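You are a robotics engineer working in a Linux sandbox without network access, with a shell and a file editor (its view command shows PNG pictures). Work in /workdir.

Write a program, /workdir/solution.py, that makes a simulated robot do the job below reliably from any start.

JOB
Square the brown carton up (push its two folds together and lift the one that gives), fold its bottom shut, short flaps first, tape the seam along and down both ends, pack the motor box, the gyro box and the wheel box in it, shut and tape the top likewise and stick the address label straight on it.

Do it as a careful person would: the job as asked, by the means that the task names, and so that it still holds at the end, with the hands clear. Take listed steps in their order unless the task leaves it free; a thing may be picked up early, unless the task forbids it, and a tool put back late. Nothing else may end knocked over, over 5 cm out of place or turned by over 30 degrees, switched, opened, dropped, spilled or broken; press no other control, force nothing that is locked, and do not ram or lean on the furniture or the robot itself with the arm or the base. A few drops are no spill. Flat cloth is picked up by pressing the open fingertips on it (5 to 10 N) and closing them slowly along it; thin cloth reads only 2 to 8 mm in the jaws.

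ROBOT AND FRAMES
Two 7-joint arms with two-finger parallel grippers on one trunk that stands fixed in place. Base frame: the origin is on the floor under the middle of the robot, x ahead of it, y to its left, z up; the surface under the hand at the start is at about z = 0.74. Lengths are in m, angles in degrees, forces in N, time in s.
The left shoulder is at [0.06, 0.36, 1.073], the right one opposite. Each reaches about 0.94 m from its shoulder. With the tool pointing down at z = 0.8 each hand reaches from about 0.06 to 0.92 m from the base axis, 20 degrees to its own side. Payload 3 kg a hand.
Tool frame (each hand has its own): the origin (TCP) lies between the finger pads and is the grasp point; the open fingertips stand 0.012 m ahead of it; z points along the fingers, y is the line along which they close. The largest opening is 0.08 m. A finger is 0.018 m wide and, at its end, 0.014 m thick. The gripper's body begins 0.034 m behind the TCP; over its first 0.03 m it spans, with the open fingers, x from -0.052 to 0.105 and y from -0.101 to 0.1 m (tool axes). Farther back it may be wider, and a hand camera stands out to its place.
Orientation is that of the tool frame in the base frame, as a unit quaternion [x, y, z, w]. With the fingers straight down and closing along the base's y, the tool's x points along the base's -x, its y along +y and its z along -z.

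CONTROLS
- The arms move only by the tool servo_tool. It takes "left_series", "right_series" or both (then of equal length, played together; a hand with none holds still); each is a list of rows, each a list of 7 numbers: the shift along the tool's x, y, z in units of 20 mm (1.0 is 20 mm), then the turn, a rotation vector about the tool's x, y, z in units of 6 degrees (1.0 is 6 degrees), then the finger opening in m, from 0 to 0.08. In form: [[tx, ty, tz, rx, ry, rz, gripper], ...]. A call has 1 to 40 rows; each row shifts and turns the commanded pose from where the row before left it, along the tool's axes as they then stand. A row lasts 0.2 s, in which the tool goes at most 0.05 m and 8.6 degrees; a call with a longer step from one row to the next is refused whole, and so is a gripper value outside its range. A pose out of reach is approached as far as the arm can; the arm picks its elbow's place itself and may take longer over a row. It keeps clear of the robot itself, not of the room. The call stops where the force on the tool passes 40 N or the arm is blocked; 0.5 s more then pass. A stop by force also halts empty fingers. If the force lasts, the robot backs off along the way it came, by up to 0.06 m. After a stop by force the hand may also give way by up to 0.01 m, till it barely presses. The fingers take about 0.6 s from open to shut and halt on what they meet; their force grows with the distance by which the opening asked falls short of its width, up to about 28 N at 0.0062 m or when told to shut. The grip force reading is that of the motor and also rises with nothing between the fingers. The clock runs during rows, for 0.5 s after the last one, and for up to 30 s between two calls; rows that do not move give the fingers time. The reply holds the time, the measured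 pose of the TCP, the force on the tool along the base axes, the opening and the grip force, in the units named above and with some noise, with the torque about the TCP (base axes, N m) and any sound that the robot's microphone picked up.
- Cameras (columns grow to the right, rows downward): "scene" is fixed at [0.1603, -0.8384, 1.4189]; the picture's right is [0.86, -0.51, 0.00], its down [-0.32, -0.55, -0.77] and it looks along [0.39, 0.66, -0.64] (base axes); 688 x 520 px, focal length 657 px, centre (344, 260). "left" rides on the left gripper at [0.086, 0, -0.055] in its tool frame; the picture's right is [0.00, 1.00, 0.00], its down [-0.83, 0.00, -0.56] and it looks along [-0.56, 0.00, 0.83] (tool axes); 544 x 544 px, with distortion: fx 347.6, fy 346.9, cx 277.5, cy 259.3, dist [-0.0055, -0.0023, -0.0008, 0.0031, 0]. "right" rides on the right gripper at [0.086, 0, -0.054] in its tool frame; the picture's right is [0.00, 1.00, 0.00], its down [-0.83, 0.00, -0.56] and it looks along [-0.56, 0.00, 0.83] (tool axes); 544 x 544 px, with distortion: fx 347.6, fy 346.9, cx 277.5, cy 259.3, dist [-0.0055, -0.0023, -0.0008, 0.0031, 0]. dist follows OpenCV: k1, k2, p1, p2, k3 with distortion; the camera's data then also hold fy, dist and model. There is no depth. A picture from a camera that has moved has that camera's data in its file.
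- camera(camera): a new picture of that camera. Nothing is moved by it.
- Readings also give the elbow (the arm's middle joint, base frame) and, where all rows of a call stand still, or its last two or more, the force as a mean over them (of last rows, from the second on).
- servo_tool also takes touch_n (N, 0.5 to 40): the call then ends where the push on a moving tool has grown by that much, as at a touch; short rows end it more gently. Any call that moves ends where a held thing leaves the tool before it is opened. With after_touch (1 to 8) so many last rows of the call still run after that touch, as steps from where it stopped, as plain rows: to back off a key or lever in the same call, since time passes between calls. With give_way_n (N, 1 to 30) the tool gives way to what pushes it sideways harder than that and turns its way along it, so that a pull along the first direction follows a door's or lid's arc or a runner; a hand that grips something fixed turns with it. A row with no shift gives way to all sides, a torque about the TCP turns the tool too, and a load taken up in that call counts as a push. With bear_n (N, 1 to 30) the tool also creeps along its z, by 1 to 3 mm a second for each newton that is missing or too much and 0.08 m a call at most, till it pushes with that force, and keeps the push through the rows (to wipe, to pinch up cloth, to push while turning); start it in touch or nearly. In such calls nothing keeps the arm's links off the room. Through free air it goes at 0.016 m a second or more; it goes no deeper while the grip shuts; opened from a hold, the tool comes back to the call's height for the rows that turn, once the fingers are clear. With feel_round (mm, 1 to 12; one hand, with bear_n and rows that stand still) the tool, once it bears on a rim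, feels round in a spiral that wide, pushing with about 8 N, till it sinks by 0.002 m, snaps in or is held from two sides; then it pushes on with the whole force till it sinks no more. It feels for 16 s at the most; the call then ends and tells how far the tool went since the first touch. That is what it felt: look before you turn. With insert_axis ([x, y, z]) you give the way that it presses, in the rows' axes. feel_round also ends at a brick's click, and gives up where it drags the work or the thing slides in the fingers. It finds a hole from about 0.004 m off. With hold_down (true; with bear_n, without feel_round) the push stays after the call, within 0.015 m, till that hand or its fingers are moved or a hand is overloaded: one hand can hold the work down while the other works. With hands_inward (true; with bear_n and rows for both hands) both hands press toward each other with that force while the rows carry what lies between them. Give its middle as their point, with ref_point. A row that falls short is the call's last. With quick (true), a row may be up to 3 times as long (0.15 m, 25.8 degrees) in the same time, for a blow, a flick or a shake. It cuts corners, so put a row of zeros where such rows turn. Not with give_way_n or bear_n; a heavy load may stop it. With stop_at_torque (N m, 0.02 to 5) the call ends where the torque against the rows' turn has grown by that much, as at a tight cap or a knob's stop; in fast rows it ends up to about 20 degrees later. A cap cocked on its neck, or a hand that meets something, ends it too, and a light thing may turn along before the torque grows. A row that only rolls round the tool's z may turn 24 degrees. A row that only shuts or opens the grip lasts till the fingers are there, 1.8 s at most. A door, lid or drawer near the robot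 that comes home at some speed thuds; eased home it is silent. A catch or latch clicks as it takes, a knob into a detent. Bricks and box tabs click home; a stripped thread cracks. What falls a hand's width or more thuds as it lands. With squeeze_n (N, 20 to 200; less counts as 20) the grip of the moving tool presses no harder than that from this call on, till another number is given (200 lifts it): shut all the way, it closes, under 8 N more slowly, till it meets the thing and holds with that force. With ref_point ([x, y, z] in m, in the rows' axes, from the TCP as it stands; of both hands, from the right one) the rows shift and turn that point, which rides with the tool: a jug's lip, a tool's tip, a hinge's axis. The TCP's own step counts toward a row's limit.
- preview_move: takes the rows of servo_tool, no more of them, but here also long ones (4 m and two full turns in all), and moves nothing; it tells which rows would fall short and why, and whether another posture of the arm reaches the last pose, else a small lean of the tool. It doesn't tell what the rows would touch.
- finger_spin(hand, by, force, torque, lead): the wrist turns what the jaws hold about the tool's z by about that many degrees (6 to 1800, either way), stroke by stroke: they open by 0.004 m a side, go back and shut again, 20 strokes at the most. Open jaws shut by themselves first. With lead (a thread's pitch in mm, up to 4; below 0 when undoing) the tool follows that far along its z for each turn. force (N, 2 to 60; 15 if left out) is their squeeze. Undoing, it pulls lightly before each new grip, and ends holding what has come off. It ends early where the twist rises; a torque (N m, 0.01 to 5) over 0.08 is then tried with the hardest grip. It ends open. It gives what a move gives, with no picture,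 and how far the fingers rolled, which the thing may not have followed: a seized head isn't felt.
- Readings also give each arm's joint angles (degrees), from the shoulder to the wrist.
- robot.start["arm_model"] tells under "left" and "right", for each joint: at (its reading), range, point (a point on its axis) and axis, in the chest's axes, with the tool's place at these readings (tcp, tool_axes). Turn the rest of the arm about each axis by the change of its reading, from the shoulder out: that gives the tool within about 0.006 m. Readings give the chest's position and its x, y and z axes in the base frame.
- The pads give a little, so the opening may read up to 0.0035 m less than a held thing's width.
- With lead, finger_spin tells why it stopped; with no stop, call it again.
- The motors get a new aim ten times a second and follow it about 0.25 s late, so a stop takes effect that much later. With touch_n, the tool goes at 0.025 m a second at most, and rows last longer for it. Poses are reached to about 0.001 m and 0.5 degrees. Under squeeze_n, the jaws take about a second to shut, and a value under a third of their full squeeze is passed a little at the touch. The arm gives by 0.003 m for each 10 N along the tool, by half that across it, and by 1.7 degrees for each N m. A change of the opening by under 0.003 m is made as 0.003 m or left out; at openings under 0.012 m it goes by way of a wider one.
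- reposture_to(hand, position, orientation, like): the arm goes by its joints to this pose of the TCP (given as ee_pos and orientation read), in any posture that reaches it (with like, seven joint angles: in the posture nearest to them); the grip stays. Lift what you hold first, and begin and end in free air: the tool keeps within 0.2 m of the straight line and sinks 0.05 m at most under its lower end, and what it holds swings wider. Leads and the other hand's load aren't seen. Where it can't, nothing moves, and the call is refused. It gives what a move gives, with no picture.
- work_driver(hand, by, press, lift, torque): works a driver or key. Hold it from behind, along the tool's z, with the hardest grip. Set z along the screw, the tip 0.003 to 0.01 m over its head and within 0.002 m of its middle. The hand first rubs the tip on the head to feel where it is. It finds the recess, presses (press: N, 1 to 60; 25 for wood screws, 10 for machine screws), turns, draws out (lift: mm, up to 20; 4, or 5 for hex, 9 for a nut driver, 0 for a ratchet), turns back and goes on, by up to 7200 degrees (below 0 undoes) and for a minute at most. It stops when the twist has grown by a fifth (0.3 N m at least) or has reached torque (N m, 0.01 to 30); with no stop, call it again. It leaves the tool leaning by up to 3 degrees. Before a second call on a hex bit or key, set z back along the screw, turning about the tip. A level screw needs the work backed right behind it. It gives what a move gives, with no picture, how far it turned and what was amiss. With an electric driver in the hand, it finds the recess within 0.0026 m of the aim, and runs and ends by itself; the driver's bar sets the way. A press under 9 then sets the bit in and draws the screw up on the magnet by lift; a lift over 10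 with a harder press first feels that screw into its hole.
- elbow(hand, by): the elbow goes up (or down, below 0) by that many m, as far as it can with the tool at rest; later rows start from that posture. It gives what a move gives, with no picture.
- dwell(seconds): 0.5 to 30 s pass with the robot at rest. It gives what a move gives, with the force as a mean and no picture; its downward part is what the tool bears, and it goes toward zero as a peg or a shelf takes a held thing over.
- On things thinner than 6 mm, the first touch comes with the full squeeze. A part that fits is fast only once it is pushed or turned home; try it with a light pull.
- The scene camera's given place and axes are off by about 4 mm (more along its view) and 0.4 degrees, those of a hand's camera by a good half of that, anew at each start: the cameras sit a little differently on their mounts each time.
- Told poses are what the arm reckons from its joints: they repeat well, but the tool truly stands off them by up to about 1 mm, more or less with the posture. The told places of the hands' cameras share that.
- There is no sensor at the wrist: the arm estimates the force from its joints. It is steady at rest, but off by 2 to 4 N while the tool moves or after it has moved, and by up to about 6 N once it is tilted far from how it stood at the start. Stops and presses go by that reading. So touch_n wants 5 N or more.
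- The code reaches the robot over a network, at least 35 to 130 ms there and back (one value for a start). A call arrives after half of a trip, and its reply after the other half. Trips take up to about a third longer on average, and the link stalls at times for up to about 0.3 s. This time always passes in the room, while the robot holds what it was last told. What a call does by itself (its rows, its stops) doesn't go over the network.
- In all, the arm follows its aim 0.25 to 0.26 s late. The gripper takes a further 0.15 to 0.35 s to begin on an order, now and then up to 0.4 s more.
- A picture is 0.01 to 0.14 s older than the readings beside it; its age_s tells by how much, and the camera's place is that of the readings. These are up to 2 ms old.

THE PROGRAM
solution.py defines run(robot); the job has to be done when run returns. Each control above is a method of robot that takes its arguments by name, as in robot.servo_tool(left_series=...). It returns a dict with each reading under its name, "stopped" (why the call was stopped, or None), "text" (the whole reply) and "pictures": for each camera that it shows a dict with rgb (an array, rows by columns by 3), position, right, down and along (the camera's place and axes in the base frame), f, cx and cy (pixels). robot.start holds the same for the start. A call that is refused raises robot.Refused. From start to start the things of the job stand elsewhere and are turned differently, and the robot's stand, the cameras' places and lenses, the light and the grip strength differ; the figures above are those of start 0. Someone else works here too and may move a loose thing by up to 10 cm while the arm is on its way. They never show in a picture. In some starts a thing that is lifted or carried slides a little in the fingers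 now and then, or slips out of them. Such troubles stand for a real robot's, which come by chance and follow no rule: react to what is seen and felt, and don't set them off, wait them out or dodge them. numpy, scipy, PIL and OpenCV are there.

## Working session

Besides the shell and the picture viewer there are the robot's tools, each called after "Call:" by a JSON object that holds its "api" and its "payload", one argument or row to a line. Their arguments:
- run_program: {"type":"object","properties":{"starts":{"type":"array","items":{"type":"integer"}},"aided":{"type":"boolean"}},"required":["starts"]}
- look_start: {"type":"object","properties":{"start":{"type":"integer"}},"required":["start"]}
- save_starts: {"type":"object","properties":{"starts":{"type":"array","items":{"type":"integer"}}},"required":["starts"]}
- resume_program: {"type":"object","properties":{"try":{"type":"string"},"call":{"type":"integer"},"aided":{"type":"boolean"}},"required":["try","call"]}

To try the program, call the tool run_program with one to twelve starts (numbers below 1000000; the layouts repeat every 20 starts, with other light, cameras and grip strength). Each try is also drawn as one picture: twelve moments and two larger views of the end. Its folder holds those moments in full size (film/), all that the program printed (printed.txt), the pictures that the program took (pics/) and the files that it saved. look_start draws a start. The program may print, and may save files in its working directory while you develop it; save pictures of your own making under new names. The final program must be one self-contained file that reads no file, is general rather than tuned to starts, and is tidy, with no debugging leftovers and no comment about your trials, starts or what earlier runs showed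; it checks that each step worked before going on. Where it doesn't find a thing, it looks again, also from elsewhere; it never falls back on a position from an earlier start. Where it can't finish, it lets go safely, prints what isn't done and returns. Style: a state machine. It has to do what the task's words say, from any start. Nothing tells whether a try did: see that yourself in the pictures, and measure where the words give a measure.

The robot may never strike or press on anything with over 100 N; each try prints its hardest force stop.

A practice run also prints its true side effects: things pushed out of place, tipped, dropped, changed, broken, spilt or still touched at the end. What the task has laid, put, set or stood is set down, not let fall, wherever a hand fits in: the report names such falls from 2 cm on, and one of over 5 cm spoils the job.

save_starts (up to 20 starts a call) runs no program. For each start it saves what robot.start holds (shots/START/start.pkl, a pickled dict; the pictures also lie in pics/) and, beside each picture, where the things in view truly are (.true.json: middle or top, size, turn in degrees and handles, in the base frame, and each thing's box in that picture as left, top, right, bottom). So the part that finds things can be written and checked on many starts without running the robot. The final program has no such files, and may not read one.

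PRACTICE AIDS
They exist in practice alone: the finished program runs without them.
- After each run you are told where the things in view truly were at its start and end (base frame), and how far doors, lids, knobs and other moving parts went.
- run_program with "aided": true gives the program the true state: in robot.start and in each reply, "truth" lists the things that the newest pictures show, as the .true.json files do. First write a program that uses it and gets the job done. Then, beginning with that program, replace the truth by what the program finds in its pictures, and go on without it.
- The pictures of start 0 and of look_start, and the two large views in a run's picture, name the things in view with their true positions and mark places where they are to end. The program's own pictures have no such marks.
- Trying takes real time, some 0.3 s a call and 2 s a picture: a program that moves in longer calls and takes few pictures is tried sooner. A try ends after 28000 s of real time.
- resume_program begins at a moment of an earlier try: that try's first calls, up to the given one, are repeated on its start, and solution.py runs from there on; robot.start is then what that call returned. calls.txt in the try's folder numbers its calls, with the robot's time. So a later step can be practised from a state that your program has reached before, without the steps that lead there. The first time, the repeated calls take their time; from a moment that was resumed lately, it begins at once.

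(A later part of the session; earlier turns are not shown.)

```bash
cd /workdir; ls; wc -l src/* dev/*; cat src/a_base.py src/b_arms.py
```

```text
__pycache__
dev
pics
runs
shots
solution.py
src
start0
tmp
   124 src/a_base.py
   144 src/b_arms.py
   157 src/c_moves.py
   319 src/f_job.py
   120 dev/base1.py
     3 dev/build.sh
    17 dev/dry.py
    21 dev/e1.py
    70 dev/e10.py
    90 dev/e11.py
   114 dev/e12.py
   136 dev/e13.py
   138 dev/e14.py
   132 dev/e15.py
    21 dev/e16.py
    28 dev/e2.py
    32 dev/e3.py
    29 dev/e4.py
    22 dev/e5.py
    38 dev/e6.py
    23 dev/e7.py
    13 dev/e8.py
    17 dev/e9.py
    70 dev/harness.py
    56 dev/kin.py
     5 dev/last.sh
   145 dev/lib0.py
    14 dev/maps.py
    14 dev/mont.py
     1 dev/stop
    37 dev/truth.py
    39 dev/vis.py
    25 dev/x1.py
    40 dev/x2.py
    42 dev/x3.py
  2296 total
"""Square, shut, tape, pack, close and label a carton with two arms."""

import math
from typing import NamedTuple

import cv2
import numpy as np
from scipy.optimize import least_squares, minimize
from scipy.spatial.transform import Rotation

# ---------------------------------------------------------------- geometry

X, Y, Z = np.eye(3)
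ORIGIN = np.zeros(3)


def vec(*values):
    return np.array(values, float)


def unit(v):
    return v / np.linalg.norm(v)


def sin(degrees):
    return math.sin(math.radians(degrees))


def cos(degrees):
    return math.cos(math.radians(degrees))


def wrap(degrees, period=360):
    """The equal angle nearest to zero."""
    return (degrees + period / 2) % period - period / 2


def heading(v):
    return math.degrees(math.atan2(v[1], v[0]))


def span(start, stop, step):
    """Values after start, up to stop, at most step apart."""
    count = max(1, math.ceil(abs(stop - start) / step - 1e-9))
    return np.linspace(start, stop, count + 1)[1:]


def turned(axis, degrees):
    return cv2.Rodrigues(axis * math.radians(degrees))[0]


def axes(z, x):
    """The orientation with that z axis and its x axis nearest to x."""
    z = unit(z)
    x = unit(x - z * (x @ z))
    return np.column_stack([x, np.cross(z, x), z])


class Pose(NamedTuple):
    p: np.ndarray
    R: np.ndarray

    def __call__(self, points):
        return self.p + np.asarray(points) @ self.R.T

    def __matmul__(self, other):
        return Pose(self(other.p), self.R @ other.R)

    def inverse(self):
        return Pose(-self.p @ self.R, self.R.T)

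    def shifted(self, shift):
        return Pose(self.p + shift, self.R)

    def blend(self, other, share):
        turn = Rotation.from_matrix(self.R.T @ other.R).as_rotvec()
        return Pose(self.p + share * (other.p - self.p), self.R @ cv2.Rodrigues(share * turn)[0])

    def angle_to(self, other):
        return math.degrees(math.acos(np.clip((np.trace(self.R.T @ other.R) - 1) / 2, -1, 1)))

    @property
    def yaw(self):
        return heading(self.R[:, 0])


def place(x, y, z, yaw=0.0):
    return Pose(vec(x, y, z), turned(Z, yaw))


def twist(axis, degrees):
    return Pose(ORIGIN, turned(axis, degrees))


def put(own, point, R):
    """The pose with orientation R whose own point lies at point."""
    return Pose(point - R @ own, R)


# ---------------------------------------------------------------- the things

TABLE = 0.74

# The carton's frame lies in the middle of its walls, x along the seam, z toward the end in work.
LENGTH, WIDTH = 0.095, 0.0675  # half of the inside
BOARD = 0.0035
FLAP = 0.067
SHORT_HINGE, LONG_HINGE, LID = 0.0415, 0.0455, 0.0465
ON_FLAPS, ON_BOTTOM = TABLE + 0.113, TABLE + LID
FLAT_LENGTH, FLAT_WIDTH = LENGTH + WIDTH, 0.1115

BOXES = {"motor box": vec(0.068, 0.048, 0.036), "gyro box": vec(0.060, 0.042, 0.026),
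         "wheel box": vec(0.086, 0.045, 0.030)}

# The gun's frame lies where its handle is gripped, x toward the roller, y toward the roll.
GUN_HEIGHT = TABLE + 0.029
ROLLER = vec(0.194, -0.033, 0)
ROLL = vec(0.0875, 0.0265, 0)
TAIL = 0.052  # of tape down each end


class Trouble(Exception):
    """A step did not go as it should."""


# ---------------------------------------------------------------- the arms

HANDS = LEFT, RIGHT = "left", "right"
SIDE = {LEFT: 1, RIGHT: -1}
SHOULDER = {hand: vec(0.06, 0.36 * SIDE[hand], 1.073) for hand in HANDS}
DOWN = axes(-Z, -X)
WRIST_MIDDLE = -45
CLEAR_HEIGHT = 1.04
PARK = {LEFT: Pose(vec(0.44, 0.24, 1.08), DOWN), RIGHT: Pose(vec(0.46, -0.42, 1.08), DOWN)}
PARK_JOINTS = {LEFT: [18, -25, 0, 145, 0, 60, 18], RIGHT: [-9, -24, 0, 144, 0, 60, -9]}


def lean_and_spin(R):
    """Splits an orientation into a lean from the vertical and a spin from DOWN."""
    axis = np.cross(-Z, R[:, 2])
    size = np.linalg.norm(axis)
    lean = axis / size * math.atan2(size, -R[2, 2]) if size > 1e-9 else ORIGIN
    return lean, heading(-cv2.Rodrigues(-lean)[0] @ R[:, 0])


def wrist_angle(hand, pose, near=WRIST_MIDDLE):
    """About what the last joint reads at that pose, and the spin that goes with it."""
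    bearing = heading(pose.p - SHOULDER[hand])
    angle = near + wrap(SIDE[hand] * (lean_and_spin(pose.R)[1] - bearing) - near)
    return angle, bearing + SIDE[hand] * angle


class Arms:
    """Moves the hands through poses given in the base frame."""

    def __init__(self, robot):
        self.robot = robot
        self.reading = robot.start
        self.aim = {hand: self.pose(hand) for hand in HANDS}
        self.opening = {hand: float(np.clip(self.gap(hand), 0, 0.08)) for hand in HANDS}
        self.heard = ""

    def pose(self, hand):
        turn = Rotation.from_quat(self.reading[hand + "_orientation"])
        return Pose(vec(*self.reading[hand + "_ee_pos"]), turn.as_matrix())

    def gap(self, hand):
        return self.reading[hand + "_finger_gap"]

    def force(self, hand):
        return vec(*self.reading[hand + "_ft_force"])

    def take(self, reading):
        self.reading = reading
        self.heard += " ".join(str(value) for key, value in reading.items() if "heard" in key)

    def dwell(self, seconds):
        self.take(self.robot.dwell(seconds=seconds))

    def settle(self, hands=HANDS):
        """Takes the measured poses for the commanded ones."""
        for hand in hands:
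            self.aim[hand] = self.pose(hand)

    def rows(self, hand, poses):
        rows, last = [], self.aim[hand]
        for pose in poses:
            step = last.inverse() @ pose
            turn = Rotation.from_matrix(step.R).as_rotvec(degrees=True)
            rows.append([*map(float, step.p / 0.02), *map(float, turn / 6), self.opening[hand]])
            last = pose
        return rows

    def play(self, paths, **options):
        """One row for each pose. Tells whether a touch that was asked for ended it."""
        count = len(next(iter(paths.values())))
        for first in range(0, count, 40):
            part = {hand: path[first:first + 40] for hand, path in paths.items()}
            series = {hand + "_series": self.rows(hand, path) for hand, path in part.items()}
            self.take(self.robot.servo_tool(**series, **options))
            self.aim.update({hand: path[-1] for hand, path in part.items()})
            stopped = self.reading["stopped"]
            if stopped and "touch_n" in options and "changed by" in stopped:
                self.settle(paths)
                return True
            if stopped:
                self.settle()
                raise Trouble("a move was stopped: " + stopped.split(";")[0].split(" (the")[0])
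            if "out of reach" in self.reading["text"]:
                self.settle(paths)
                raise Trouble("a pose was out of reach")
        return False

    def move(self, ways, opening=None, step=0.04, turn=8, **options):
        """Straight lines from pose to pose; with two hands, their poses are reached together."""
        if opening is not None:
            self.opening.update({hand: float(opening) for hand in ways})
        paths = {hand: [] for hand in ways}
        now = {hand: self.aim[hand] for hand in ways}
        for goals in zip(*ways.values()):
            goals = dict(zip(ways, goals))
            size = max(max(np.linalg.norm(goal.p - now[hand].p) / step, goal.angle_to(now[hand]) / turn)
                       for hand, goal in goals.items())
            for hand, goal in goals.items():
                paths[hand] += [now[hand].blend(goal, share) for share in span(0, 1, 1 / max(size, 1))]
            now = goals
        return self.play(paths, **options)

    def shift(self, hands, by, **options):
        return self.move({hand: [self.aim[hand].shifted(by)] for hand in hands}, **options)

    def grip(self, hand, opening, **options):
        self.move({hand: [self.aim[hand]]}, opening=opening, **options)

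    def flight(self, hand, goal, height):
        """Up, over and down, turning the way that the wrist allows."""
        start = self.aim[hand]
        spins = (wrist_angle(hand, start, self.reading[hand + "_joint angles"][6])[1],
                 wrist_angle(hand, goal)[1])
        leans = lean_and_spin(start.R)[0], lean_and_spin(goal.R)[0]
        ends = [pose.shifted(Z * max(0, height - pose.p[2])) for pose in (start, goal)]
        size = max(np.linalg.norm(ends[1].p - ends[0].p) / 0.045,
                   math.hypot(spins[1] - spins[0], math.degrees(np.linalg.norm(leans[1] - leans[0]))) / 7.5)
        over = [Pose(ends[0].p + share * (ends[1].p - ends[0].p),
                     cv2.Rodrigues(leans[0] + share * (leans[1] - leans[0]))[0]
                     @ turned(Z, spins[0] + share * (spins[1] - spins[0])) @ DOWN)
                for share in span(0, 1, 1 / max(size, 1))]
        return [ends[0]], over, [goal]

    def travel(self, goals, opening=None, height=CLEAR_HEIGHT):
        """Takes hands through free air, keeping above that height on the way."""
        ways = {hand: [] for hand in goals}
        for legs in zip(*(self.flight(hand, goal, height) for hand, goal in goals.items())):
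            count = max(map(len, legs))
            for hand, leg in zip(goals, legs):
                ways[hand] += leg + leg[-1:] * (count - len(leg))
        self.move(ways, opening=opening, step=0.048, turn=8.4)


    def park(self, hands=HANDS):
        """Takes the hands out of the way, and elbows that have wandered back to their usual places."""
        self.travel({hand: PARK[hand] for hand in hands})
        for hand in hands:
            if np.abs(vec(*self.reading[hand + "_joint angles"]) - PARK_JOINTS[hand]).max() > 15:
                print('   reposture', hand, self.reading[hand + "_joint angles"], self.reading['time_s'])
                self.take(self.robot.reposture_to(hand=hand, position=PARK[hand].p.tolist(), like=PARK_JOINTS[hand],
                                                  orientation=Rotation.from_matrix(DOWN).as_quat().tolist()))
                print('   ->', self.reading[hand + "_joint angles"], self.reading['time_s'], self.reading['text'][:150])
```

```bash
cd /workdir; cat src/c_moves.py
```

```text
# ---------------------------------------------------------------- where the hands go
# Each function gives hand poses in the frame of the thing that is worked on.

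NEAR_EDGE, FAR_EDGE = vec(0.009, 0, 0.012), vec(-0.009, 0, 0.012)  # of the fingertips, as from the camera
GUN_GRIP = Pose(ORIGIN, np.diag([-1.0, 1, -1]))


def leaning(push, degrees, camera):
    """Fingers down and tipped toward push; camera tells the side on which the camera rides."""
    return axes(push * sin(degrees) - Z * cos(degrees), camera)


def at(frame, beats):
    """Turns a list of {hand: pose in that frame} into {hand: list of poses in the base frame}."""
    return {hand: [frame @ beat[hand] for beat in beats] for hand in beats[0]}


def backstop(rise=0.0):
    """The left fingertips behind the flat carton's left fold."""
    return put(FAR_EDGE, vec(-FLAT_LENGTH - 0.0075, 0, rise), leaning(X, 5, -X))


def at_fold(x, z):
    """The right fingertips at the flat carton's right fold."""
    return put(NEAR_EDGE, vec(x, 0, z), leaning(-X, 20, -X))


def opening_arc(angle):
    """Where the right fold is led while the walls stand at that angle, and how the backstop rises.

    Past the ride angle the left wall leans on the left hand's body, and the carton slides away from it.
    """
    ride, arm = 49.7, 0.0625
    leaned = np.clip(angle, ride, 98)
    x = 0.138 + 2 * WIDTH * (cos(angle) - 1) + np.interp(angle, (10, 30), (0, 0.008)) + arm * (cos(ride) - cos(leaned))
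    z = 0.0082 + 2 * WIDTH * (sin(angle) - 0.035) - np.interp(angle, (50, 60), (0, 0.002))
    return x, z, arm * (sin(leaned) - sin(ride))


def tube_clamp(gap):
    """Both hands on the end walls of the squared tube, which lies with its top flaps toward y."""
    down = (Y - Z) / math.sqrt(2)
    return {hand: put(NEAR_EDGE, 0.035 * Z - inward * (LENGTH + BOARD + gap),
                      axes(inward * sin(55) + down * cos(55), inward))
            for hand, inward in ((LEFT, X), (RIGHT, -X))}


def flap_pinch(rise=0.0):
    """The right hand astride the upright right long flap."""
    return Pose(vec(0, -WIDTH - BOARD / 2, LONG_HINGE + FLAP - 0.016 + rise), DOWN)


SHORT_OPENING = 0.055


def on_short_flaps(inside, height):
    """Each hand astride an end wall, its inner fingertip that far inside and above the hinge."""
    beat = {}
    for hand, inward in ((LEFT, X), (RIGHT, -X)):
        R = leaning(inward, 18, SIDE[hand] * Y) @ turned(Y, -18)
        finger = vec(0, math.copysign(SHORT_OPENING / 2, R[:, 1] @ inward), 0.012)
        beat[hand] = put(finger, inward * (inside - LENGTH) + Z * (SHORT_HINGE + height), R)
    return beat


def on_long_flaps(angle, rise=0.0):
    """The fingertips on the outside of the long flaps, folded in by that angle."""
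    beat = {}
    for hand in HANDS:
        inward = -SIDE[hand] * Y
        R = leaning(inward, 22, -inward)
        along, face = inward * sin(angle) + Z * cos(angle), Z * sin(angle) - inward * cos(angle)
        reach = FLAP * along + 0.019 * R[:, 2] if angle < -22 else 0.048 * along
        point = -inward * WIDTH + Z * (LONG_HINGE + rise) + reach + BOARD * face - SIDE[hand] * 0.02 * X
        beat[hand] = put(FAR_EDGE, point, R)
    return beat


def in_long_flaps(angle, rise=0.0):
    """The fingertips on the inside of the long flaps, folded in by that angle."""
    beat = {}
    for hand in HANDS:
        inward = -SIDE[hand] * Y
        point = (-inward * WIDTH + Z * (LONG_HINGE + rise) - SIDE[hand] * 0.02 * X
                 + 0.05 * (inward * sin(angle) + Z * cos(angle)))
        beat[hand] = put(NEAR_EDGE, point, leaning(inward, 20, -inward))
    return beat


def on_both_short_flaps(rise):
    """The left fingertips on both short flaps, out of the right long flap's sweep."""
    return put(NEAR_EDGE, vec(0, 0.04, SHORT_HINGE + rise), leaning(-Y, 12, Y))


def box_grip(size, rise=0.0):
    """A hand on the box's upper rim, a little toward the end at which its camera rides."""
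    return Pose(vec(-0.014, 0, size[2] / 2 + 0.003 + rise), DOWN)


def in_carton(end, height):
    """A hand between the short flaps, toward that end (1 is far, -1 near), its camera toward the other."""
    return Pose(vec(0.029 * end, 0, height), axes(-Z, -end * X))


def across_seam(rise):
    """The left fingertips on both long flaps, near the robot's end, the wrist away from the right arm."""
    push = vec(cos(50), -sin(50), 0)
    return put(NEAR_EDGE, vec(-0.06, 0, LID + rise), leaning(push, 30, -push))


def beside_seam(rise):
    """The left fingertips on the left edge of the lid, out of the gun's way."""
    return put(NEAR_EDGE, vec(-0.01, 0.058, LID + rise), leaning(-Y, 30, Y))


def gun_at(x, z, lean):
    """The gun with its roller there, running toward the robot, its handle leaning back by that angle."""
    nose, roll = -Z * cos(lean) - X * sin(lean), X * cos(lean) - Z * sin(lean)
    return put(ROLLER, vec(x, 0, z), np.column_stack([nose, roll, np.cross(nose, roll)]))


def gun_way(*stations):
    """Poses of the gun through stations of (x, z, lean), close enough to keep the roller on its line."""
    poses = []
    for start, stop in zip(stations, stations[1:]):
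        start, stop = vec(*start), vec(*stop)
        size = max(math.hypot(*(stop - start)[:2]) / 0.007, abs(stop[2] - start[2]) / 3, 1)
        poses += [gun_at(*(start + share * (stop - start))) for share in span(0, 1, 1 / size)]
    return poses


def side_clamp(lean, gap):
    """Both hands on the long walls of the carton standing upright, leaning from above by that angle.

    With a lean below 0 they lean from below, and the fingertips' other edge bears.
    """
    beat = {}
    for hand in HANDS:
        inward = -SIDE[hand] * Y
        R = axes(inward * cos(lean) - Z * sin(lean), Z)
        edge, height = (NEAR_EDGE, 0.022) if lean >= 0 else (FAR_EDGE, 0.004)
        beat[hand] = put(edge, height * Z - inward * (WIDTH + BOARD + gap), R)
    return beat


CAMERA = Pose(vec(0.086, 0, -0.055), Rotation.from_matrix(
    np.column_stack([Y, vec(-0.828, 0, -0.561), vec(-0.561, 0, 0.828)])).as_matrix())


def viewpoint(target, bearing, elevation, distance):
    """The hand whose camera sees the target from that bearing, clear of its own fingers."""
    back = vec(cos(bearing), sin(bearing), 0)
    eye = target + distance * (back * cos(elevation) + Z * sin(elevation))
    along = -back * cos(elevation - 8) - Z * sin(elevation - 8)
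    return Pose(eye, axes(along, np.cross(back, Z))) @ CAMERA.inverse()
```

```bash
cd /workdir; cat src/f_job.py
```

```text
# ---------------------------------------------------------------- the job

class Roller:
    """Leads the tape gun's roller over the carton and learns from its touch where it truly is."""

    def __init__(self, arms, carton, hold, station):
        self.arms, self.carton, self.hold, self.station = arms, carton, hold, station
        self.offset = ORIGIN

    def go(self, *stations):
        way = [self.carton @ pose.shifted(self.offset) @ self.hold for pose in gun_way(self.station, *stations)]
        self.arms.move({RIGHT: way + way[-1:]})
        self.station = stations[-1]
        print('   roller', self.arms.robot.n, np.round(vec(*self.station) * [1e3, 1e3, 1], 1), 'give', np.round(1e3 * self.give(), 1), 'off', np.round(1e3 * self.offset, 1), np.round(self.arms.force(RIGHT) @ self.carton.R), self.arms.gap(RIGHT), self.arms.heard[-30:])

    def give(self):
        """How far the roller stays behind its aim, in the carton's axes."""
        roller = self.hold.inverse()(ROLLER)
        return (self.arms.pose(RIGHT)(roller) - self.arms.aim[RIGHT](roller)) @ self.carton.R

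    def bear(self, normal):
        """Presses the roller on the face with that normal, neither too lightly nor too hard."""
        wanted, share = (0.0048, 1.0) if normal[2] else (0.0065, 0.9)
        for _ in range(5):
            excess = self.give() @ normal - wanted
            if abs(excess) < 0.0013:
                return
            self.offset = self.offset + normal * np.clip(excess / share, -0.006, 0.012)
            self.go(self.station)
        raise Trouble("the roller did not find the carton")

    def clear_corner(self):
        """Raises the roller till the far wall no longer holds it back."""
        for _ in range(5):
            if self.give()[0] < 0.0005:
                return
            self.offset = self.offset + 0.004 * Z
            self.go(self.station)
        raise Trouble("the roller did not get over the edge")


class Job:
    """The state machine: each state does one step, checks it and returns the next state."""

    def __init__(self, robot):
        self.robot = robot
        self.arms = Arms(robot)
        self.end = "bottom"
        self.bench = place(0.52, -0.17, 0, 14)

    # -- helpers

    def look(self, poses):
        self.arms.travel(poses, opening=0.08)
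        return [View(self.robot.camera(camera=hand), hand) for hand in poses]

    def look_around(self, target, distance=0.33):
        return self.look({hand: viewpoint(target, 130 * SIDE[hand], 48, distance) for hand in HANDS})

    def work(self, frame, beats, **options):
        return self.arms.move(at(frame, beats), **options)

    def reach(self, frame, beat, **options):
        self.arms.travel({hand: frame @ pose for hand, pose in beat.items()}, **options)

    def slide(self, hand, touch, way, opening):
        """Presses the fingertips on a thing and draws it along; touch is the hand's pose in its frames."""
        arms = self.arms
        arms.travel({hand: (way[0] @ touch).shifted(0.03 * Z)}, opening=opening)
        arms.shift([hand], -0.027 * Z, step=0.01)
        arms.shift([hand], -0.008 * Z, step=0.003); peek(self, None, tag='press')
        arms.move({hand: [(frame @ touch).shifted(-0.005 * Z) for frame in way]}, step=0.01, turn=4); peek(self, None, tag='slid')
        arms.shift([hand], 0.04 * Z, step=0.015)

    def see_carton(self):
        self.carton, self.flaps = find_carton(self.look_around(self.carton.p), self.carton)

    # -- states

    def survey(self):
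        views = self.look({hand: viewpoint(vec(0.5, y, TABLE), 180, 65, 0.45) for hand, y in ((LEFT, 0.05), (RIGHT, -0.33))})
        self.flat = find_flat(views)
        self.gun = find_gun(views)
        return self.square_up

    def square_up(self):
        arms, flat = self.arms, self.flat
        start = {LEFT: backstop(0.007), RIGHT: at_fold(FLAT_LENGTH + 0.01, 0.0082)}
        self.reach(flat, {hand: pose.shifted(0.05 * Z) for hand, pose in start.items()}, opening=0.04)
        self.work(flat, [start], step=0.02)
        self.work(flat, [{LEFT: backstop(-0.007)}], step=0.002, touch_n=6)
        level = (flat.inverse() @ arms.aim[LEFT]).p[2] - backstop().p[2] + 0.0003
        print("level", level)
        self.work(flat, [{LEFT: backstop(level), RIGHT: at_fold(0.138, 0.0082)}], step=0.004)
        beats = [{LEFT: backstop(level + rise), RIGHT: at_fold(x, z)} for x, z, rise in map(opening_arc, span(2, 98, 2))]
        self.work(flat, beats[:24])
        self.work(flat, beats[24:])
        away = [beats[-1][LEFT].shifted(by) for by in (-0.02 * X, -0.03 * X + 0.08 * Z, -0.08 * X + 0.22 * Z)]
        self.work(flat, [{LEFT: pose} for pose in away])
        bend = lambda angles: [{RIGHT: at_fold(*opening_arc(angle)[:2])} for angle in angles]
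        self.work(flat, bend(span(98, 130, 2))); peek(self, 'left')
        arms.dwell(10); peek(self, 'left')
        self.work(flat, bend(span(130, 90, 5))); peek(self, 'left')
        arms.shift([RIGHT], flat.R @ vec(0.02, 0, 0.05), step=0.01)
        self.tube = flat @ place(-0.03, 0, 0.071)
        return self.stand_up

    def stand_up(self):
        arms = self.arms
        self.tube, angle = find_tube(self.look_around(self.tube.p), self.tube)
        tube = self.tube
        self.reach(tube.shifted(0.1 * Z), tube_clamp(0.04), opening=0.03)
        self.work(tube, [tube_clamp(0.02)])
        self.work(tube, [tube_clamp(-0.004)], step=0.004)
        self.work(tube.shifted(0.08 * Z), [tube_clamp(-0.004)], step=0.01)
        goal = place(*self.bench.p[:2], ON_FLAPS, -90)
        ways = [tube.shifted(0.08 * Z).blend(goal.shifted(0.04 * Z), share) @ twist(X, -90 * share) for share in span(0, 1, 1 / 18)]
        arms.move({hand: [frame @ pose for frame in ways] for hand, pose in tube_clamp(-0.004).items()})
        stood = goal @ twist(X, -90)
        self.work(stood, [tube_clamp(-0.004)], step=0.006)
        self.work(stood, [tube_clamp(0.03)], step=0.006)
        self.work(stood.shifted(0.15 * Z), [tube_clamp(0.05)])
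        self.carton = goal @ twist(Z, 180)
        return self.turn_to_bench

    def turn_to_bench(self):
        arms = self.arms
        self.see_carton()
        carton, goal = self.carton, self.bench.shifted(ON_FLAPS * Z)
        arms.travel({LEFT: PARK[LEFT], RIGHT: carton @ flap_pinch(0.06)}, opening=0.03)
        self.work(carton, [{RIGHT: flap_pinch()}], step=0.02)
        arms.grip(RIGHT, 0)
        arms.move({RIGHT: [carton.blend(goal, share) @ flap_pinch(0.012) for share in np.linspace(0, 1, 14)]})
        self.work(goal, [{RIGHT: flap_pinch()}], step=0.004)
        arms.grip(RIGHT, 0.025)
        self.work(goal, [{RIGHT: flap_pinch(0.07)}])
        self.carton = goal
        return self.fold_short_flaps

    def fold_short_flaps(self):
        arms = self.arms
        self.see_carton()
        carton = self.carton
        arms.park(); joints(self)
        arms.travel({RIGHT: carton @ on_short_flaps(-0.018, 0.1)[RIGHT]}, opening=SHORT_OPENING)
        arms.travel({LEFT: carton @ on_short_flaps(-0.018, 0.1)[LEFT]}, opening=SHORT_OPENING); joints(self)
        self.work(carton, [on_short_flaps(-0.016, 0.042)], step=0.02)
        self.work(carton, [on_short_flaps(0.03, 0.042), on_short_flaps(0.03, -0.01)], step=0.006); peek(self)
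        self.work(carton, [on_short_flaps(0.026, -0.022)], step=0.004); peek(self)
        self.work(carton, [on_short_flaps(0.02, -0.03)], step=0.004); peek(self)
        self.work(carton, [on_short_flaps(0.012, -0.035)], step=0.004); peek(self)
        arms.dwell(6); peek(self)
        self.work(carton, [on_short_flaps(0.026, -0.022), on_short_flaps(0.03, -0.01), on_short_flaps(0.03, 0.05)], step=0.008); peek(self)
        self.work(carton, [on_short_flaps(-0.01, 0.1)])
        arms.travel({LEFT: PARK[LEFT]})
        return self.fold_long_flaps

    def fold_long_flaps(self):
        arms = self.arms
        self.see_carton()
        carton = self.carton
        first = min(self.flaps["left"], self.flaps["right"]) - 14
        self.reach(carton, on_long_flaps(first, 0.07), opening=0.06)
        self.work(carton, [on_long_flaps(first)], step=0.02)
        last = first
        for a in (20, 40, 60, 92):
            self.work(carton, [on_long_flaps(angle) for angle in span(last, a, 5)]); last = a; peek(self)
        arms.dwell(4)
        self.work(carton, [on_long_flaps(angle) for angle in span(92, 30, 10)] + [on_long_flaps(25, 0.08)])
        return self.take_gun

    def take_gun(self):
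        arms = self.arms
        self.see_carton()
        carton = self.carton
        self.gun = find_gun(self.look({RIGHT: viewpoint(self.gun(0.06 * X), 180, 62, 0.36)}))
        hand = self.gun @ GUN_GRIP
        arms.travel({LEFT: carton @ across_seam(0.08), RIGHT: hand.shifted(0.06 * Z)}, opening=0.06)
        arms.move({LEFT: [carton @ across_seam(-0.012)], RIGHT: [hand]}, step=0.006)
        arms.grip(RIGHT, 0)
        arms.shift([RIGHT], 0.05 * Z, step=0.02)
        self.hold = GUN_GRIP
        return self.tape

    def tape(self):
        arms, carton = self.arms, self.carton
        end, top = LENGTH + BOARD, LID
        arms.travel({RIGHT: (carton @ gun_at(end - 0.02, top + 0.07, 0) @ self.hold).shifted(-0.18 * carton.R[:, 1])}, height=1.1)
        arms.move({RIGHT: [carton @ gun_at(end + 0.03, top + 0.06, 10) @ self.hold]}, step=0.03)
        roller = Roller(arms, carton, self.hold, (end + 0.03, top + 0.06, 10))
        roller.go((end + 0.025, top - TAIL, 25), (end + 0.005, top - TAIL, 25))
        roller.bear(X)
        roller.go((end + 0.005, top - 0.003, 25), (end + 0.005, top + 0.013, 25))
        roller.clear_corner()
        roller.go((end - 0.002, top + 0.013, 25), (end - 0.002, top + 0.0065, 25))
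        roller.bear(Z)
        roller.go((end - 0.075, top + 0.0065, 20))
        self.work(carton, [{LEFT: across_seam(0.05)}], step=0.015)
        self.work(carton, [{LEFT: across_seam(0.05).shifted(0.1 * Y)}, {LEFT: beside_seam(0.04).shifted(0.04 * Y)}, {LEFT: beside_seam(0.01)}], opening=0.08)
        self.work(carton, [{LEFT: beside_seam(-0.009)}], step=0.005)
        roller.go((-0.03, top + 0.007, -10), (-end + 0.02, top + 0.0055, -40), (-end + 0.008, top + 0.0055, -47))
        roller.bear(Z)
        roller.go((-end + 0.002, top + 0.0055, -50), (-end - 0.007, top + 0.009, -55), (-end - 0.013, top + 0.002, -55),
                  (-end - 0.011, top - 0.006, -55), (-end - 0.004, top - 0.012, -55))
        roller.bear(-X)
        arms.heard = ""
        roller.go((-end - 0.004, top - TAIL, -55), (-end - 0.004, top - TAIL, -46))
        for lean in range(-42, -29, 4):
            if "snap" in arms.heard:
                break
            roller.go((-end - 0.004, top - TAIL, lean))
        roller.go((-end - 0.03, top - TAIL, -35), (-end - 0.035, top + 0.05, -20), (-end, top + 0.08, 0))
        self.work(carton, [{LEFT: beside_seam(0.05)}])
        return self.put_gun_back

    def put_gun_back(self):
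        arms = self.arms
        hand = self.gun @ self.hold
        arms.move({RIGHT: [arms.aim[RIGHT].shifted(vec(0.1, -0.15, 0))]})
        arms.travel({LEFT: PARK[LEFT], RIGHT: hand.shifted(0.06 * Z)}, height=1.1)
        arms.move({RIGHT: [hand]}, step=0.008)
        arms.grip(RIGHT, 0.05)
        arms.shift([RIGHT], 0.08 * Z)
        return self.turn_over if self.end == "bottom" else self.take_label

    def turn_over(self):
        arms = self.arms
        self.see_carton()
        upright = self.carton @ twist(Y, 180)
        self.reach(upright.shifted(0.1 * Z), side_clamp(-45, 0.04), opening=0.06); peek(self, None)
        self.work(upright, [side_clamp(-45, 0.02)], step=0.02)
        self.work(upright, [side_clamp(-45, -0.006)], step=0.004); peek(self, 'scene')
        high = place(*self.bench.p[:2], 0.96, self.bench.yaw)
        goal = self.bench.shifted(ON_BOTTOM * Z)
        self.work(high @ twist(Y, 180), [side_clamp(-45, -0.006)], step=0.015); peek(self, 'scene')
        self.work(high @ twist(Y, 180), [side_clamp(lean, -0.006) for lean in span(-45, -1, 5)]); peek(self, 'scene')
        for a, b in ((-180, -90), (-90, 0)):
            beats = [{hand: twist(Y, angle) @ pose for hand, pose in side_clamp(-1, -0.006).items()} for angle in span(a, b, 6)]
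            self.work(high, beats); peek(self, 'scene'); print([arms.reading[h + '_joint angles'] for h in HANDS])
        self.work(high, [side_clamp(lean, -0.006) for lean in span(0, 30, 5)]); peek(self, 'scene')
        self.work(goal.shifted(0.02 * Z), [side_clamp(30, -0.006)], step=0.015); peek(self, 'scene')
        self.work(goal, [side_clamp(30, -0.006)], step=0.004); peek(self, 'scene')
        self.work(goal, [side_clamp(30, 0.03)], step=0.006)
        self.work(goal.shifted(0.16 * Z), [side_clamp(30, 0.07)])
        self.carton, self.end = goal, "top"
        self.see_carton()
        return self.splay

    def splay(self):
        arms, carton = self.arms, self.carton
        self.reach(carton, in_long_flaps(16, 0.05), opening=0.06)
        self.work(carton, [in_long_flaps(16)], step=0.01)
        self.work(carton, [in_long_flaps(angle) for angle in span(16, -85, 6)]); peek(self)
        arms.dwell(5)
        self.work(carton, [in_long_flaps(angle) for angle in span(-85, -15, 10)] + [in_long_flaps(-15, 0.07)])
        self.see_carton()
        arms.travel({RIGHT: PARK[RIGHT]})
        self.waiting = list(BOXES)
        return self.pack

    def pack(self):
        arms, carton = self.arms, self.carton
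        name = self.waiting[0]
        size, end = BOXES[name], -1 if name == "motor box" else 1
        box = find_box(self.look({LEFT: viewpoint(vec(0.5, 0.1, TABLE), 180, 70, 0.4)}), name)
        if name == "wheel box" and box.p[0] > 0.5:
            self.slide(LEFT, Pose(vec(0, 0, size[2] / 2 + 0.012), box.R.T @ DOWN), [box, box.shifted(vec(-0.04, 0.03, 0))], 0.014)
            return self.pack
        box = min((box, box @ twist(Z, 180)), key=lambda pose: abs(wrist_angle(LEFT, pose @ box_grip(size))[0] - WRIST_MIDDLE))
        arms.travel({LEFT: box @ box_grip(size, 0.05)}, opening=0.07)
        self.work(box, [{LEFT: box_grip(size)}], step=0.015)
        arms.grip(LEFT, 0); peek(self, None, tag=name)
        arms.travel({LEFT: carton @ in_carton(end, 0.17)}, height=1.0)
        self.work(carton, [{LEFT: in_carton(end, 0.06)}], step=0.02); peek(self, 'scene')
        self.work(carton, [{LEFT: in_carton(end, 0.012)}], step=0.005); T = peek(self, 'left'); print(T.get(name))
        arms.grip(LEFT, size[1] + 0.006); T = peek(self, 'left'); print(T.get(name))
        self.work(carton, [{LEFT: in_carton(end, 0.16)}], step=0.02); T = peek(self, 'left'); print(T.get(name))
        self.waiting.pop(0)
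        return self.pack if self.waiting else self.fold_top_shorts

    def fold_top_shorts(self):
        arms = self.arms
        self.see_carton()
        carton = self.carton
        arms.park(); joints(self)
        arms.travel({RIGHT: carton @ on_short_flaps(-0.018, 0.1)[RIGHT]}, opening=SHORT_OPENING)
        arms.travel({LEFT: carton @ on_short_flaps(-0.018, 0.1)[LEFT]}, opening=SHORT_OPENING); joints(self)
        self.work(carton, [on_short_flaps(-0.016, 0.042)], step=0.02)
        self.work(carton, [on_short_flaps(0.03, 0.042), on_short_flaps(0.03, -0.007)], step=0.006); peek(self)
        arms.dwell(5)
        self.work(carton, [on_short_flaps(0.03, 0.05)], step=0.008); peek(self)
        self.work(carton, [on_short_flaps(-0.01, 0.1)])
        arms.travel({LEFT: PARK[LEFT]})
        return self.fold_top_longs

    def fold_top_longs(self):
        arms = self.arms
        self.see_carton()
        carton = self.carton
        first = min(self.flaps["left"], self.flaps["right"]) - 14
        self.reach(carton, {LEFT: on_both_short_flaps(0.09), RIGHT: on_long_flaps(first, 0.08)[RIGHT].shifted(-0.01 * Y)}, opening=0.08)
        self.work(carton, [{LEFT: on_both_short_flaps(-0.004), RIGHT: on_long_flaps(first)[RIGHT]}], step=0.008); peek(self, 'left', 'right', 'scene')
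        last = first
        for a in (-20, 10, 30, 55):
            self.work(carton, [{RIGHT: on_long_flaps(angle)[RIGHT]} for angle in span(last, a, 5)]); last = a; peek(self)
        self.work(carton, [{LEFT: on_both_short_flaps(0.09).shifted(0.02 * Y)}], step=0.015); peek(self)
        first -= 6
        self.work(carton, [{LEFT: on_long_flaps(first, 0.08)[LEFT].shifted(0.01 * Y)}, {LEFT: on_long_flaps(first)[LEFT]}], step=0.015); peek(self)
        last = first
        for a in (-20, 10, 55):
            self.work(carton, [{LEFT: on_long_flaps(angle)[LEFT]} for angle in span(last, a, 5)]); last = a; peek(self)
        self.work(carton, [on_long_flaps(angle) for angle in span(55, 92, 5)]); peek(self)
        arms.dwell(4)
        self.work(carton, [on_long_flaps(angle) for angle in span(92, 30, 10)] + [on_long_flaps(25, 0.08)]); peek(self)
        return self.take_gun

    def take_label(self):
        return None
```

```bash
cd /workdir; cat dev/build.sh dev/last.sh dev/harness.py dev/truth.py dev/dry.py dev/vis.py
```

```text
#!/bin/bash
cd /workdir; echo "$@" > dev/stop
cat src/a_base.py src/b_arms.py src/c_moves.py src/f_job.py dev/harness.py dev/truth.py > solution.py; python3 -m py_compile solution.py
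#!/bin/bash
# usage: last.sh cols scale pattern range
D=$(ls -d /workdir/runs/* | tail -1)
cut -c1-260 $D/log.txt
[ -n "$1" ] && python3 /workdir/dev/mont.py /workdir/tmp/m.png $1 $2 $(ls $D/pics/*$3.png | grep -v /000_ | sed -n "${4:-1,99}p")

# ================= dev harness
import pickle, glob, builtins, sys, os, traceback, time as _time
np.set_printoptions(suppress=True,linewidth=200,precision=4)
_log=open('log.txt','w')
def print(*a,**k): builtins.print(*a,file=_log,flush=True)
class Spy:
    def __init__(s,r): s.r=r; s.start=r.start; s.n=0; s.state=''; s.T={}
    def __getattr__(s,k):
        f=getattr(s.r,k)
        if not callable(f) or k=='preview_move': return f
        def g(*a,**kw):
            s.n+=1; r=f(*a,**kw)
            if k=='camera':
                T={t['name'].replace('brown carton','C').strip():t for t in r.get('truth',[]) if 'centre' in t}
                r['T']=T; pic=r['pictures'][kw['camera']]
                if T and getattr(s,'keep',True):
                    os.makedirs('data',exist_ok=True)
                    pickle.dump(dict(T=T,state=s.state,cam=kw['camera'],pic={k:v for k,v in pic.items() if k!='rgb'},png=cv2.imencode('.png',pic['rgb'])[1]),open('data/%03d_%s_%s.pkl'%(s.n,s.state,kw['camera']),'wb'))
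            else:
                extra=[l for l in r['text'].split('\n') if ('out of reach' in l or 'itself' in l)]
                if r['stopped'] and 'changed by' not in r['stopped']: print('   STOP',s.n,r['stopped'][:300])
                if extra: print('   NOTE',s.n,str(extra)[:300])
            return r
        return g
def tline(T):
    s=''
    for n,t in sorted(T.items()):
        if n.startswith('C ') and 'now' in t and abs(t['now'])>1.6 and n not in('C back wall',) and not(n=='C right wall' and 'C left wall' in T): s+=' %s=%g'%(''.join(w[0] for w in n.split()[1:]),t['now'])
    if 'C' in T: s+=' | C %s yaw %s tilt %s'%(T['C']['centre'],T['C']['yaw'],T['C']['tilt'])
    return s
def peek(job,*cams,tag=''):
    L=job.arms.reading; f=lambda v,n:' '.join('%.*f'%(n,x) for x in v); T={}
    job.robot.keep=False
    for c in (cams or ('left','right')):
        if c: T.update(job.robot.camera(camera=c)['T'])
    job.robot.keep=True
    print('  %d t=%.0f %s'%(job.robot.n,L['time_s'],tag),*['%s[%s] F[%s] g%.1f j4=%.0f|'%(h[0],f(L[h+'_ee_pos'],3),f(L[h+'_ft_force'],0),1000*L[h+'_finger_gap'],L[h+'_joint angles'][3]) for h in HANDS],*[L[k] for k in L if 'heard' in k],tline(T))
    return T
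def joints(job):
    L=job.arms.reading
    for h in HANDS: print('     ',h[0],np.round(L[h+'_joint angles']).astype(int),'elbow',np.round(L[h+'_elbow'],2))
def plain(o):
    if isinstance(o,Pose): return ('__pose__',o.p,o.R)
    if isinstance(o,dict): return {k:plain(v) for k,v in o.items()}
    if type(o) in(list,tuple): return type(o)(plain(v) for v in o)
    if type(o).__name__ in('Room',): return ('__obj__',type(o).__name__,plain(o.__dict__))
    return o
def unplain(o):
    if type(o) is tuple and len(o)==3 and isinstance(o[0],str):
        if o[0]=='__pose__': return Pose(o[1],o[2])
        if o[0]=='__obj__': x=object.__new__(globals()[o[1]]); x.__dict__.update(unplain(o[2])); return x
    if isinstance(o,dict): return {k:unplain(v) for k,v in o.items()}
    if type(o) in(list,tuple): return type(o)(unplain(v) for v in o)
    return o
def mark(job,name):
    job.arms.dwell(0.5); L=job.arms.reading
    pickle.dump(dict(t=L['time_s'],p=np.r_[L['left_ee_pos'],L['right_ee_pos']],state=name,n=job.robot.n,
        job=plain({k:v for k,v in job.__dict__.items() if k not in('robot','arms') and not callable(v) or isinstance(v,Pose)}),arms=plain(dict(aim=job.arms.aim,opening=job.arms.opening))),open('ck_%03d_%s.pkl'%(job.robot.n,name),'wb'))
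    print('==',name,'call',job.robot.n,'t=%.0f'%L['time_s']); job.robot.state=name; joints(job)
def resume(job):
    st=job.robot.start
    if st['time_s']==0: return None
    key=np.r_[st['left_ee_pos'],st['right_ee_pos']]
    for f in sorted(glob.glob('/workdir/runs/*/ck_*_*.pkl'),reverse=True):
        c=pickle.load(open(f,'rb'))
        if 'job' in c and abs(c['t']-st['time_s'])<0.35 and np.abs(c['p']-key).max()<0.0015:
            job.__dict__.update(unplain(c['job'])); job.arms.__dict__.update(unplain(c['arms'])); job.robot.n=c['n']; print('resumed',f); job.robot.state=c['state']
            return getattr(job,c['state'])
    raise RuntimeError('no checkpoint')

class View:
    def __init__(s,reply,cam): s.T=reply['T']
def merged(views):
    T={}
    for v in views: T.update(v.T)
    print('   truth',tline(T)); return T
def find_flat(views):
    T=merged(views)['C']; return place(*T['centre'][:2],TABLE,T['yaw'])@place(0.066,0,0)
def find_gun(views):
    T=merged(views)['red tape gun']; print('   gun',T['centre'],T['yaw'],T['tilt']); return place(*T['centre'][:2],GUN_HEIGHT,T['yaw'])@place(-0.0523,-0.0173,0)
def find_box(views,name):
    T=merged(views)[name]; return place(*T['centre'],T['yaw'])
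def middle(T):
    for a,b in(('C','C back wall'),('C left wall','C right wall')):
        if a in T and b in T: return (vec(*T[a]['centre'])+vec(*T[b]['centre']))/2
def find_tube(views,guess):
    T=merged(views); return place(*middle(T)[:2],TABLE+0.071,T['C']['yaw']),180-T['C back wall']['now']
def find_carton(views,guess):
    T=merged(views); c=middle(T); w=T['C'] if 'C' in T else T['C back wall']
    yaw=T['C']['yaw'] if 'C' in T else heading(vec(*T['C left wall']['centre'])-vec(*T['C right wall']['centre']))
    P=place(*c[:2],guess.p[2],guess.yaw+wrap(yaw-guess.yaw,180)); flaps=dict(left=0,right=0,near=0,far=0)
    for n,t in T.items():
        if n.endswith('flap'):
            q=P.inverse()(t['centre'])
            if ('bottom' in n)==(guess.p[2]>0.82): flaps[('left' if q[1]>0 else 'right') if n.split()[1] in('front','back') else ('far' if q[0]>0 else 'near')]=t['now']
    return P,flaps
def run(robot):
    job=Job(Spy(robot)); state=resume(job); first=state is not None; state=state or job.survey
    stop=open('/workdir/dev/stop').read().split()
    while state:
        if not first: mark(job,state.__name__)
        if state.__name__ in stop and not first: break
        first=False
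        try: state=state()
        except Exception as e:
            print(traceback.format_exc()[-900:]); peek(job,'scene','left','right'); joints(job); break
import sys; sys.path.insert(0,'/workdir/dev')
import kin, numpy as np
src=''.join(open('/workdir/src/'+f).read() for f in ('a_base.py','b_arms.py','c_moves.py'))
exec(src)
ARM={LEFT:kin.L,RIGHT:kin.Rr}
def check(hand,poses,q=None,show=1):
    a=ARM[hand]; out=a.path([(P.p,P.R) for P in poses],q=q,show=False)
    Q=np.array([o[0] for o in out]); ok=[o[1] for o in out]
    if show: print(hand[0],'ok' if all(ok) else 'BAD%s'%[i for i,o in enumerate(ok) if not o][:6],'min',Q.min(0).round().astype(int),'max',Q.max(0).round().astype(int))
    return Q,ok
def segdist(a,b,c,d):
    t=np.linspace(0,1,15)[:,None]; P=a+t*(b-a); Q=c+t*(d-c); return np.linalg.norm(P[:,None]-Q[None],axis=2).min()
def caps(h,q):
    p,R,P,A=ARM[h].fk(q)
    return dict(upper=(P[0],P[2],0.065),elbow=(P[2],P[3],0.065),fore=(P[3],P[4],0.065),wrist=(P[4],P[6]-R[:,2]*0.107,0.06),top=(P[6]-R[:,2]*0.14,P[6]-R[:,2]*0.0,0.05))
def armgap(ql,qr):
    return min((round(segdist(a,b,c,d)-r-s,3),n,m) for n,(a,b,r) in caps(LEFT,ql).items() for m,(c,d,s) in caps(RIGHT,qr).items())
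import json,cv2,numpy as np
def load(path):
    path=path[:-4] if path.endswith('.png') else path
    c=json.load(open(path+'.json'))
    c={k:(np.array(v) if isinstance(v,list) else v) for k,v in c.items()}
    c['rgb']=cv2.imread(path+'.png')[...,::-1].copy()
    return c
def KD(c):
    return np.array([[c['f'],0,c['cx']],[0,c.get('fy',c['f']),c['cy']],[0,0,1.]]), np.array(c.get('dist',np.zeros(5)),float)
def axes(c): return np.array([c['right'],c['down'],c['along']],float)
def project(c,P):
    P=np.asarray(P,float); q=(P.reshape(-1,3)-c['position'])@axes(c).T
    K,D=KD(c); x=q[:,0]/q[:,2]; y=q[:,1]/q[:,2]; r2=np.minimum(x*x+y*y,4); k=1+D[0]*r2+D[1]*r2*r2+D[4]*r2**3
    xd=x*k+2*D[2]*x*y+D[3]*(r2+2*x*x); yd=y*k+D[2]*(r2+2*y*y)+2*D[3]*x*y
    return np.stack([K[0,0]*xd+K[0,2],K[1,1]*yd+K[1,2]],-1).reshape(P.shape[:-1]+(2,))
def ray(c,uv):
    K,D=KD(c); n=cv2.undistortPoints(np.asarray(uv,float).reshape(-1,1,2),K,D).reshape(-1,2)
    d=np.c_[n,np.ones(len(n))]@axes(c); return d/np.linalg.norm(d,axis=1,keepdims=True)
def onz(c,uv,z):
    d=ray(c,uv); return c['position']+d*((z-c['position'][2])/d[:,2:])
def tri(obs):
    A=np.zeros((3,3)); b=np.zeros(3)
    for c,uv in obs:
        d=ray(c,uv)[0]; M=np.eye(3)-np.outer(d,d); A+=M; b+=M@c['position']
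    return np.linalg.solve(A,b)
def ortho(c,o,ex,ey,nx,ny,res):
    u,v=np.meshgrid(np.arange(nx),np.arange(ny))
    P=np.asarray(o)+u[...,None]*res*np.asarray(ex)+v[...,None]*res*np.asarray(ey)
    uv=project(c,P).astype(np.float32)
    return cv2.remap(c['rgb'],uv[...,0],uv[...,1],cv2.INTER_CUBIC)
def grid(im,res,o2,step=0.02,sx=1,sy=-1):
    im=im.copy(); h,w=im.shape[:2]
    for k in range(-100,100):
        x=k*step; u=int(round((x-o2[0])/res*sx))
        if 0<=u<w: cv2.line(im,(u,0),(u,h),(0,200,255),1); cv2.putText(im,'%.2f'%x,(u+1,10),0,0.35,(255,255,0),1)
        v=int(round((x-o2[1])/res*sy))
        if 0<=v<h: cv2.line(im,(0,v),(w,v),(0,200,255),1); cv2.putText(im,'%.2f'%x,(0,v-1),0,0.35,(255,255,0),1)
    return im
def save(n,im): cv2.imwrite(n,im[...,::-1])
```

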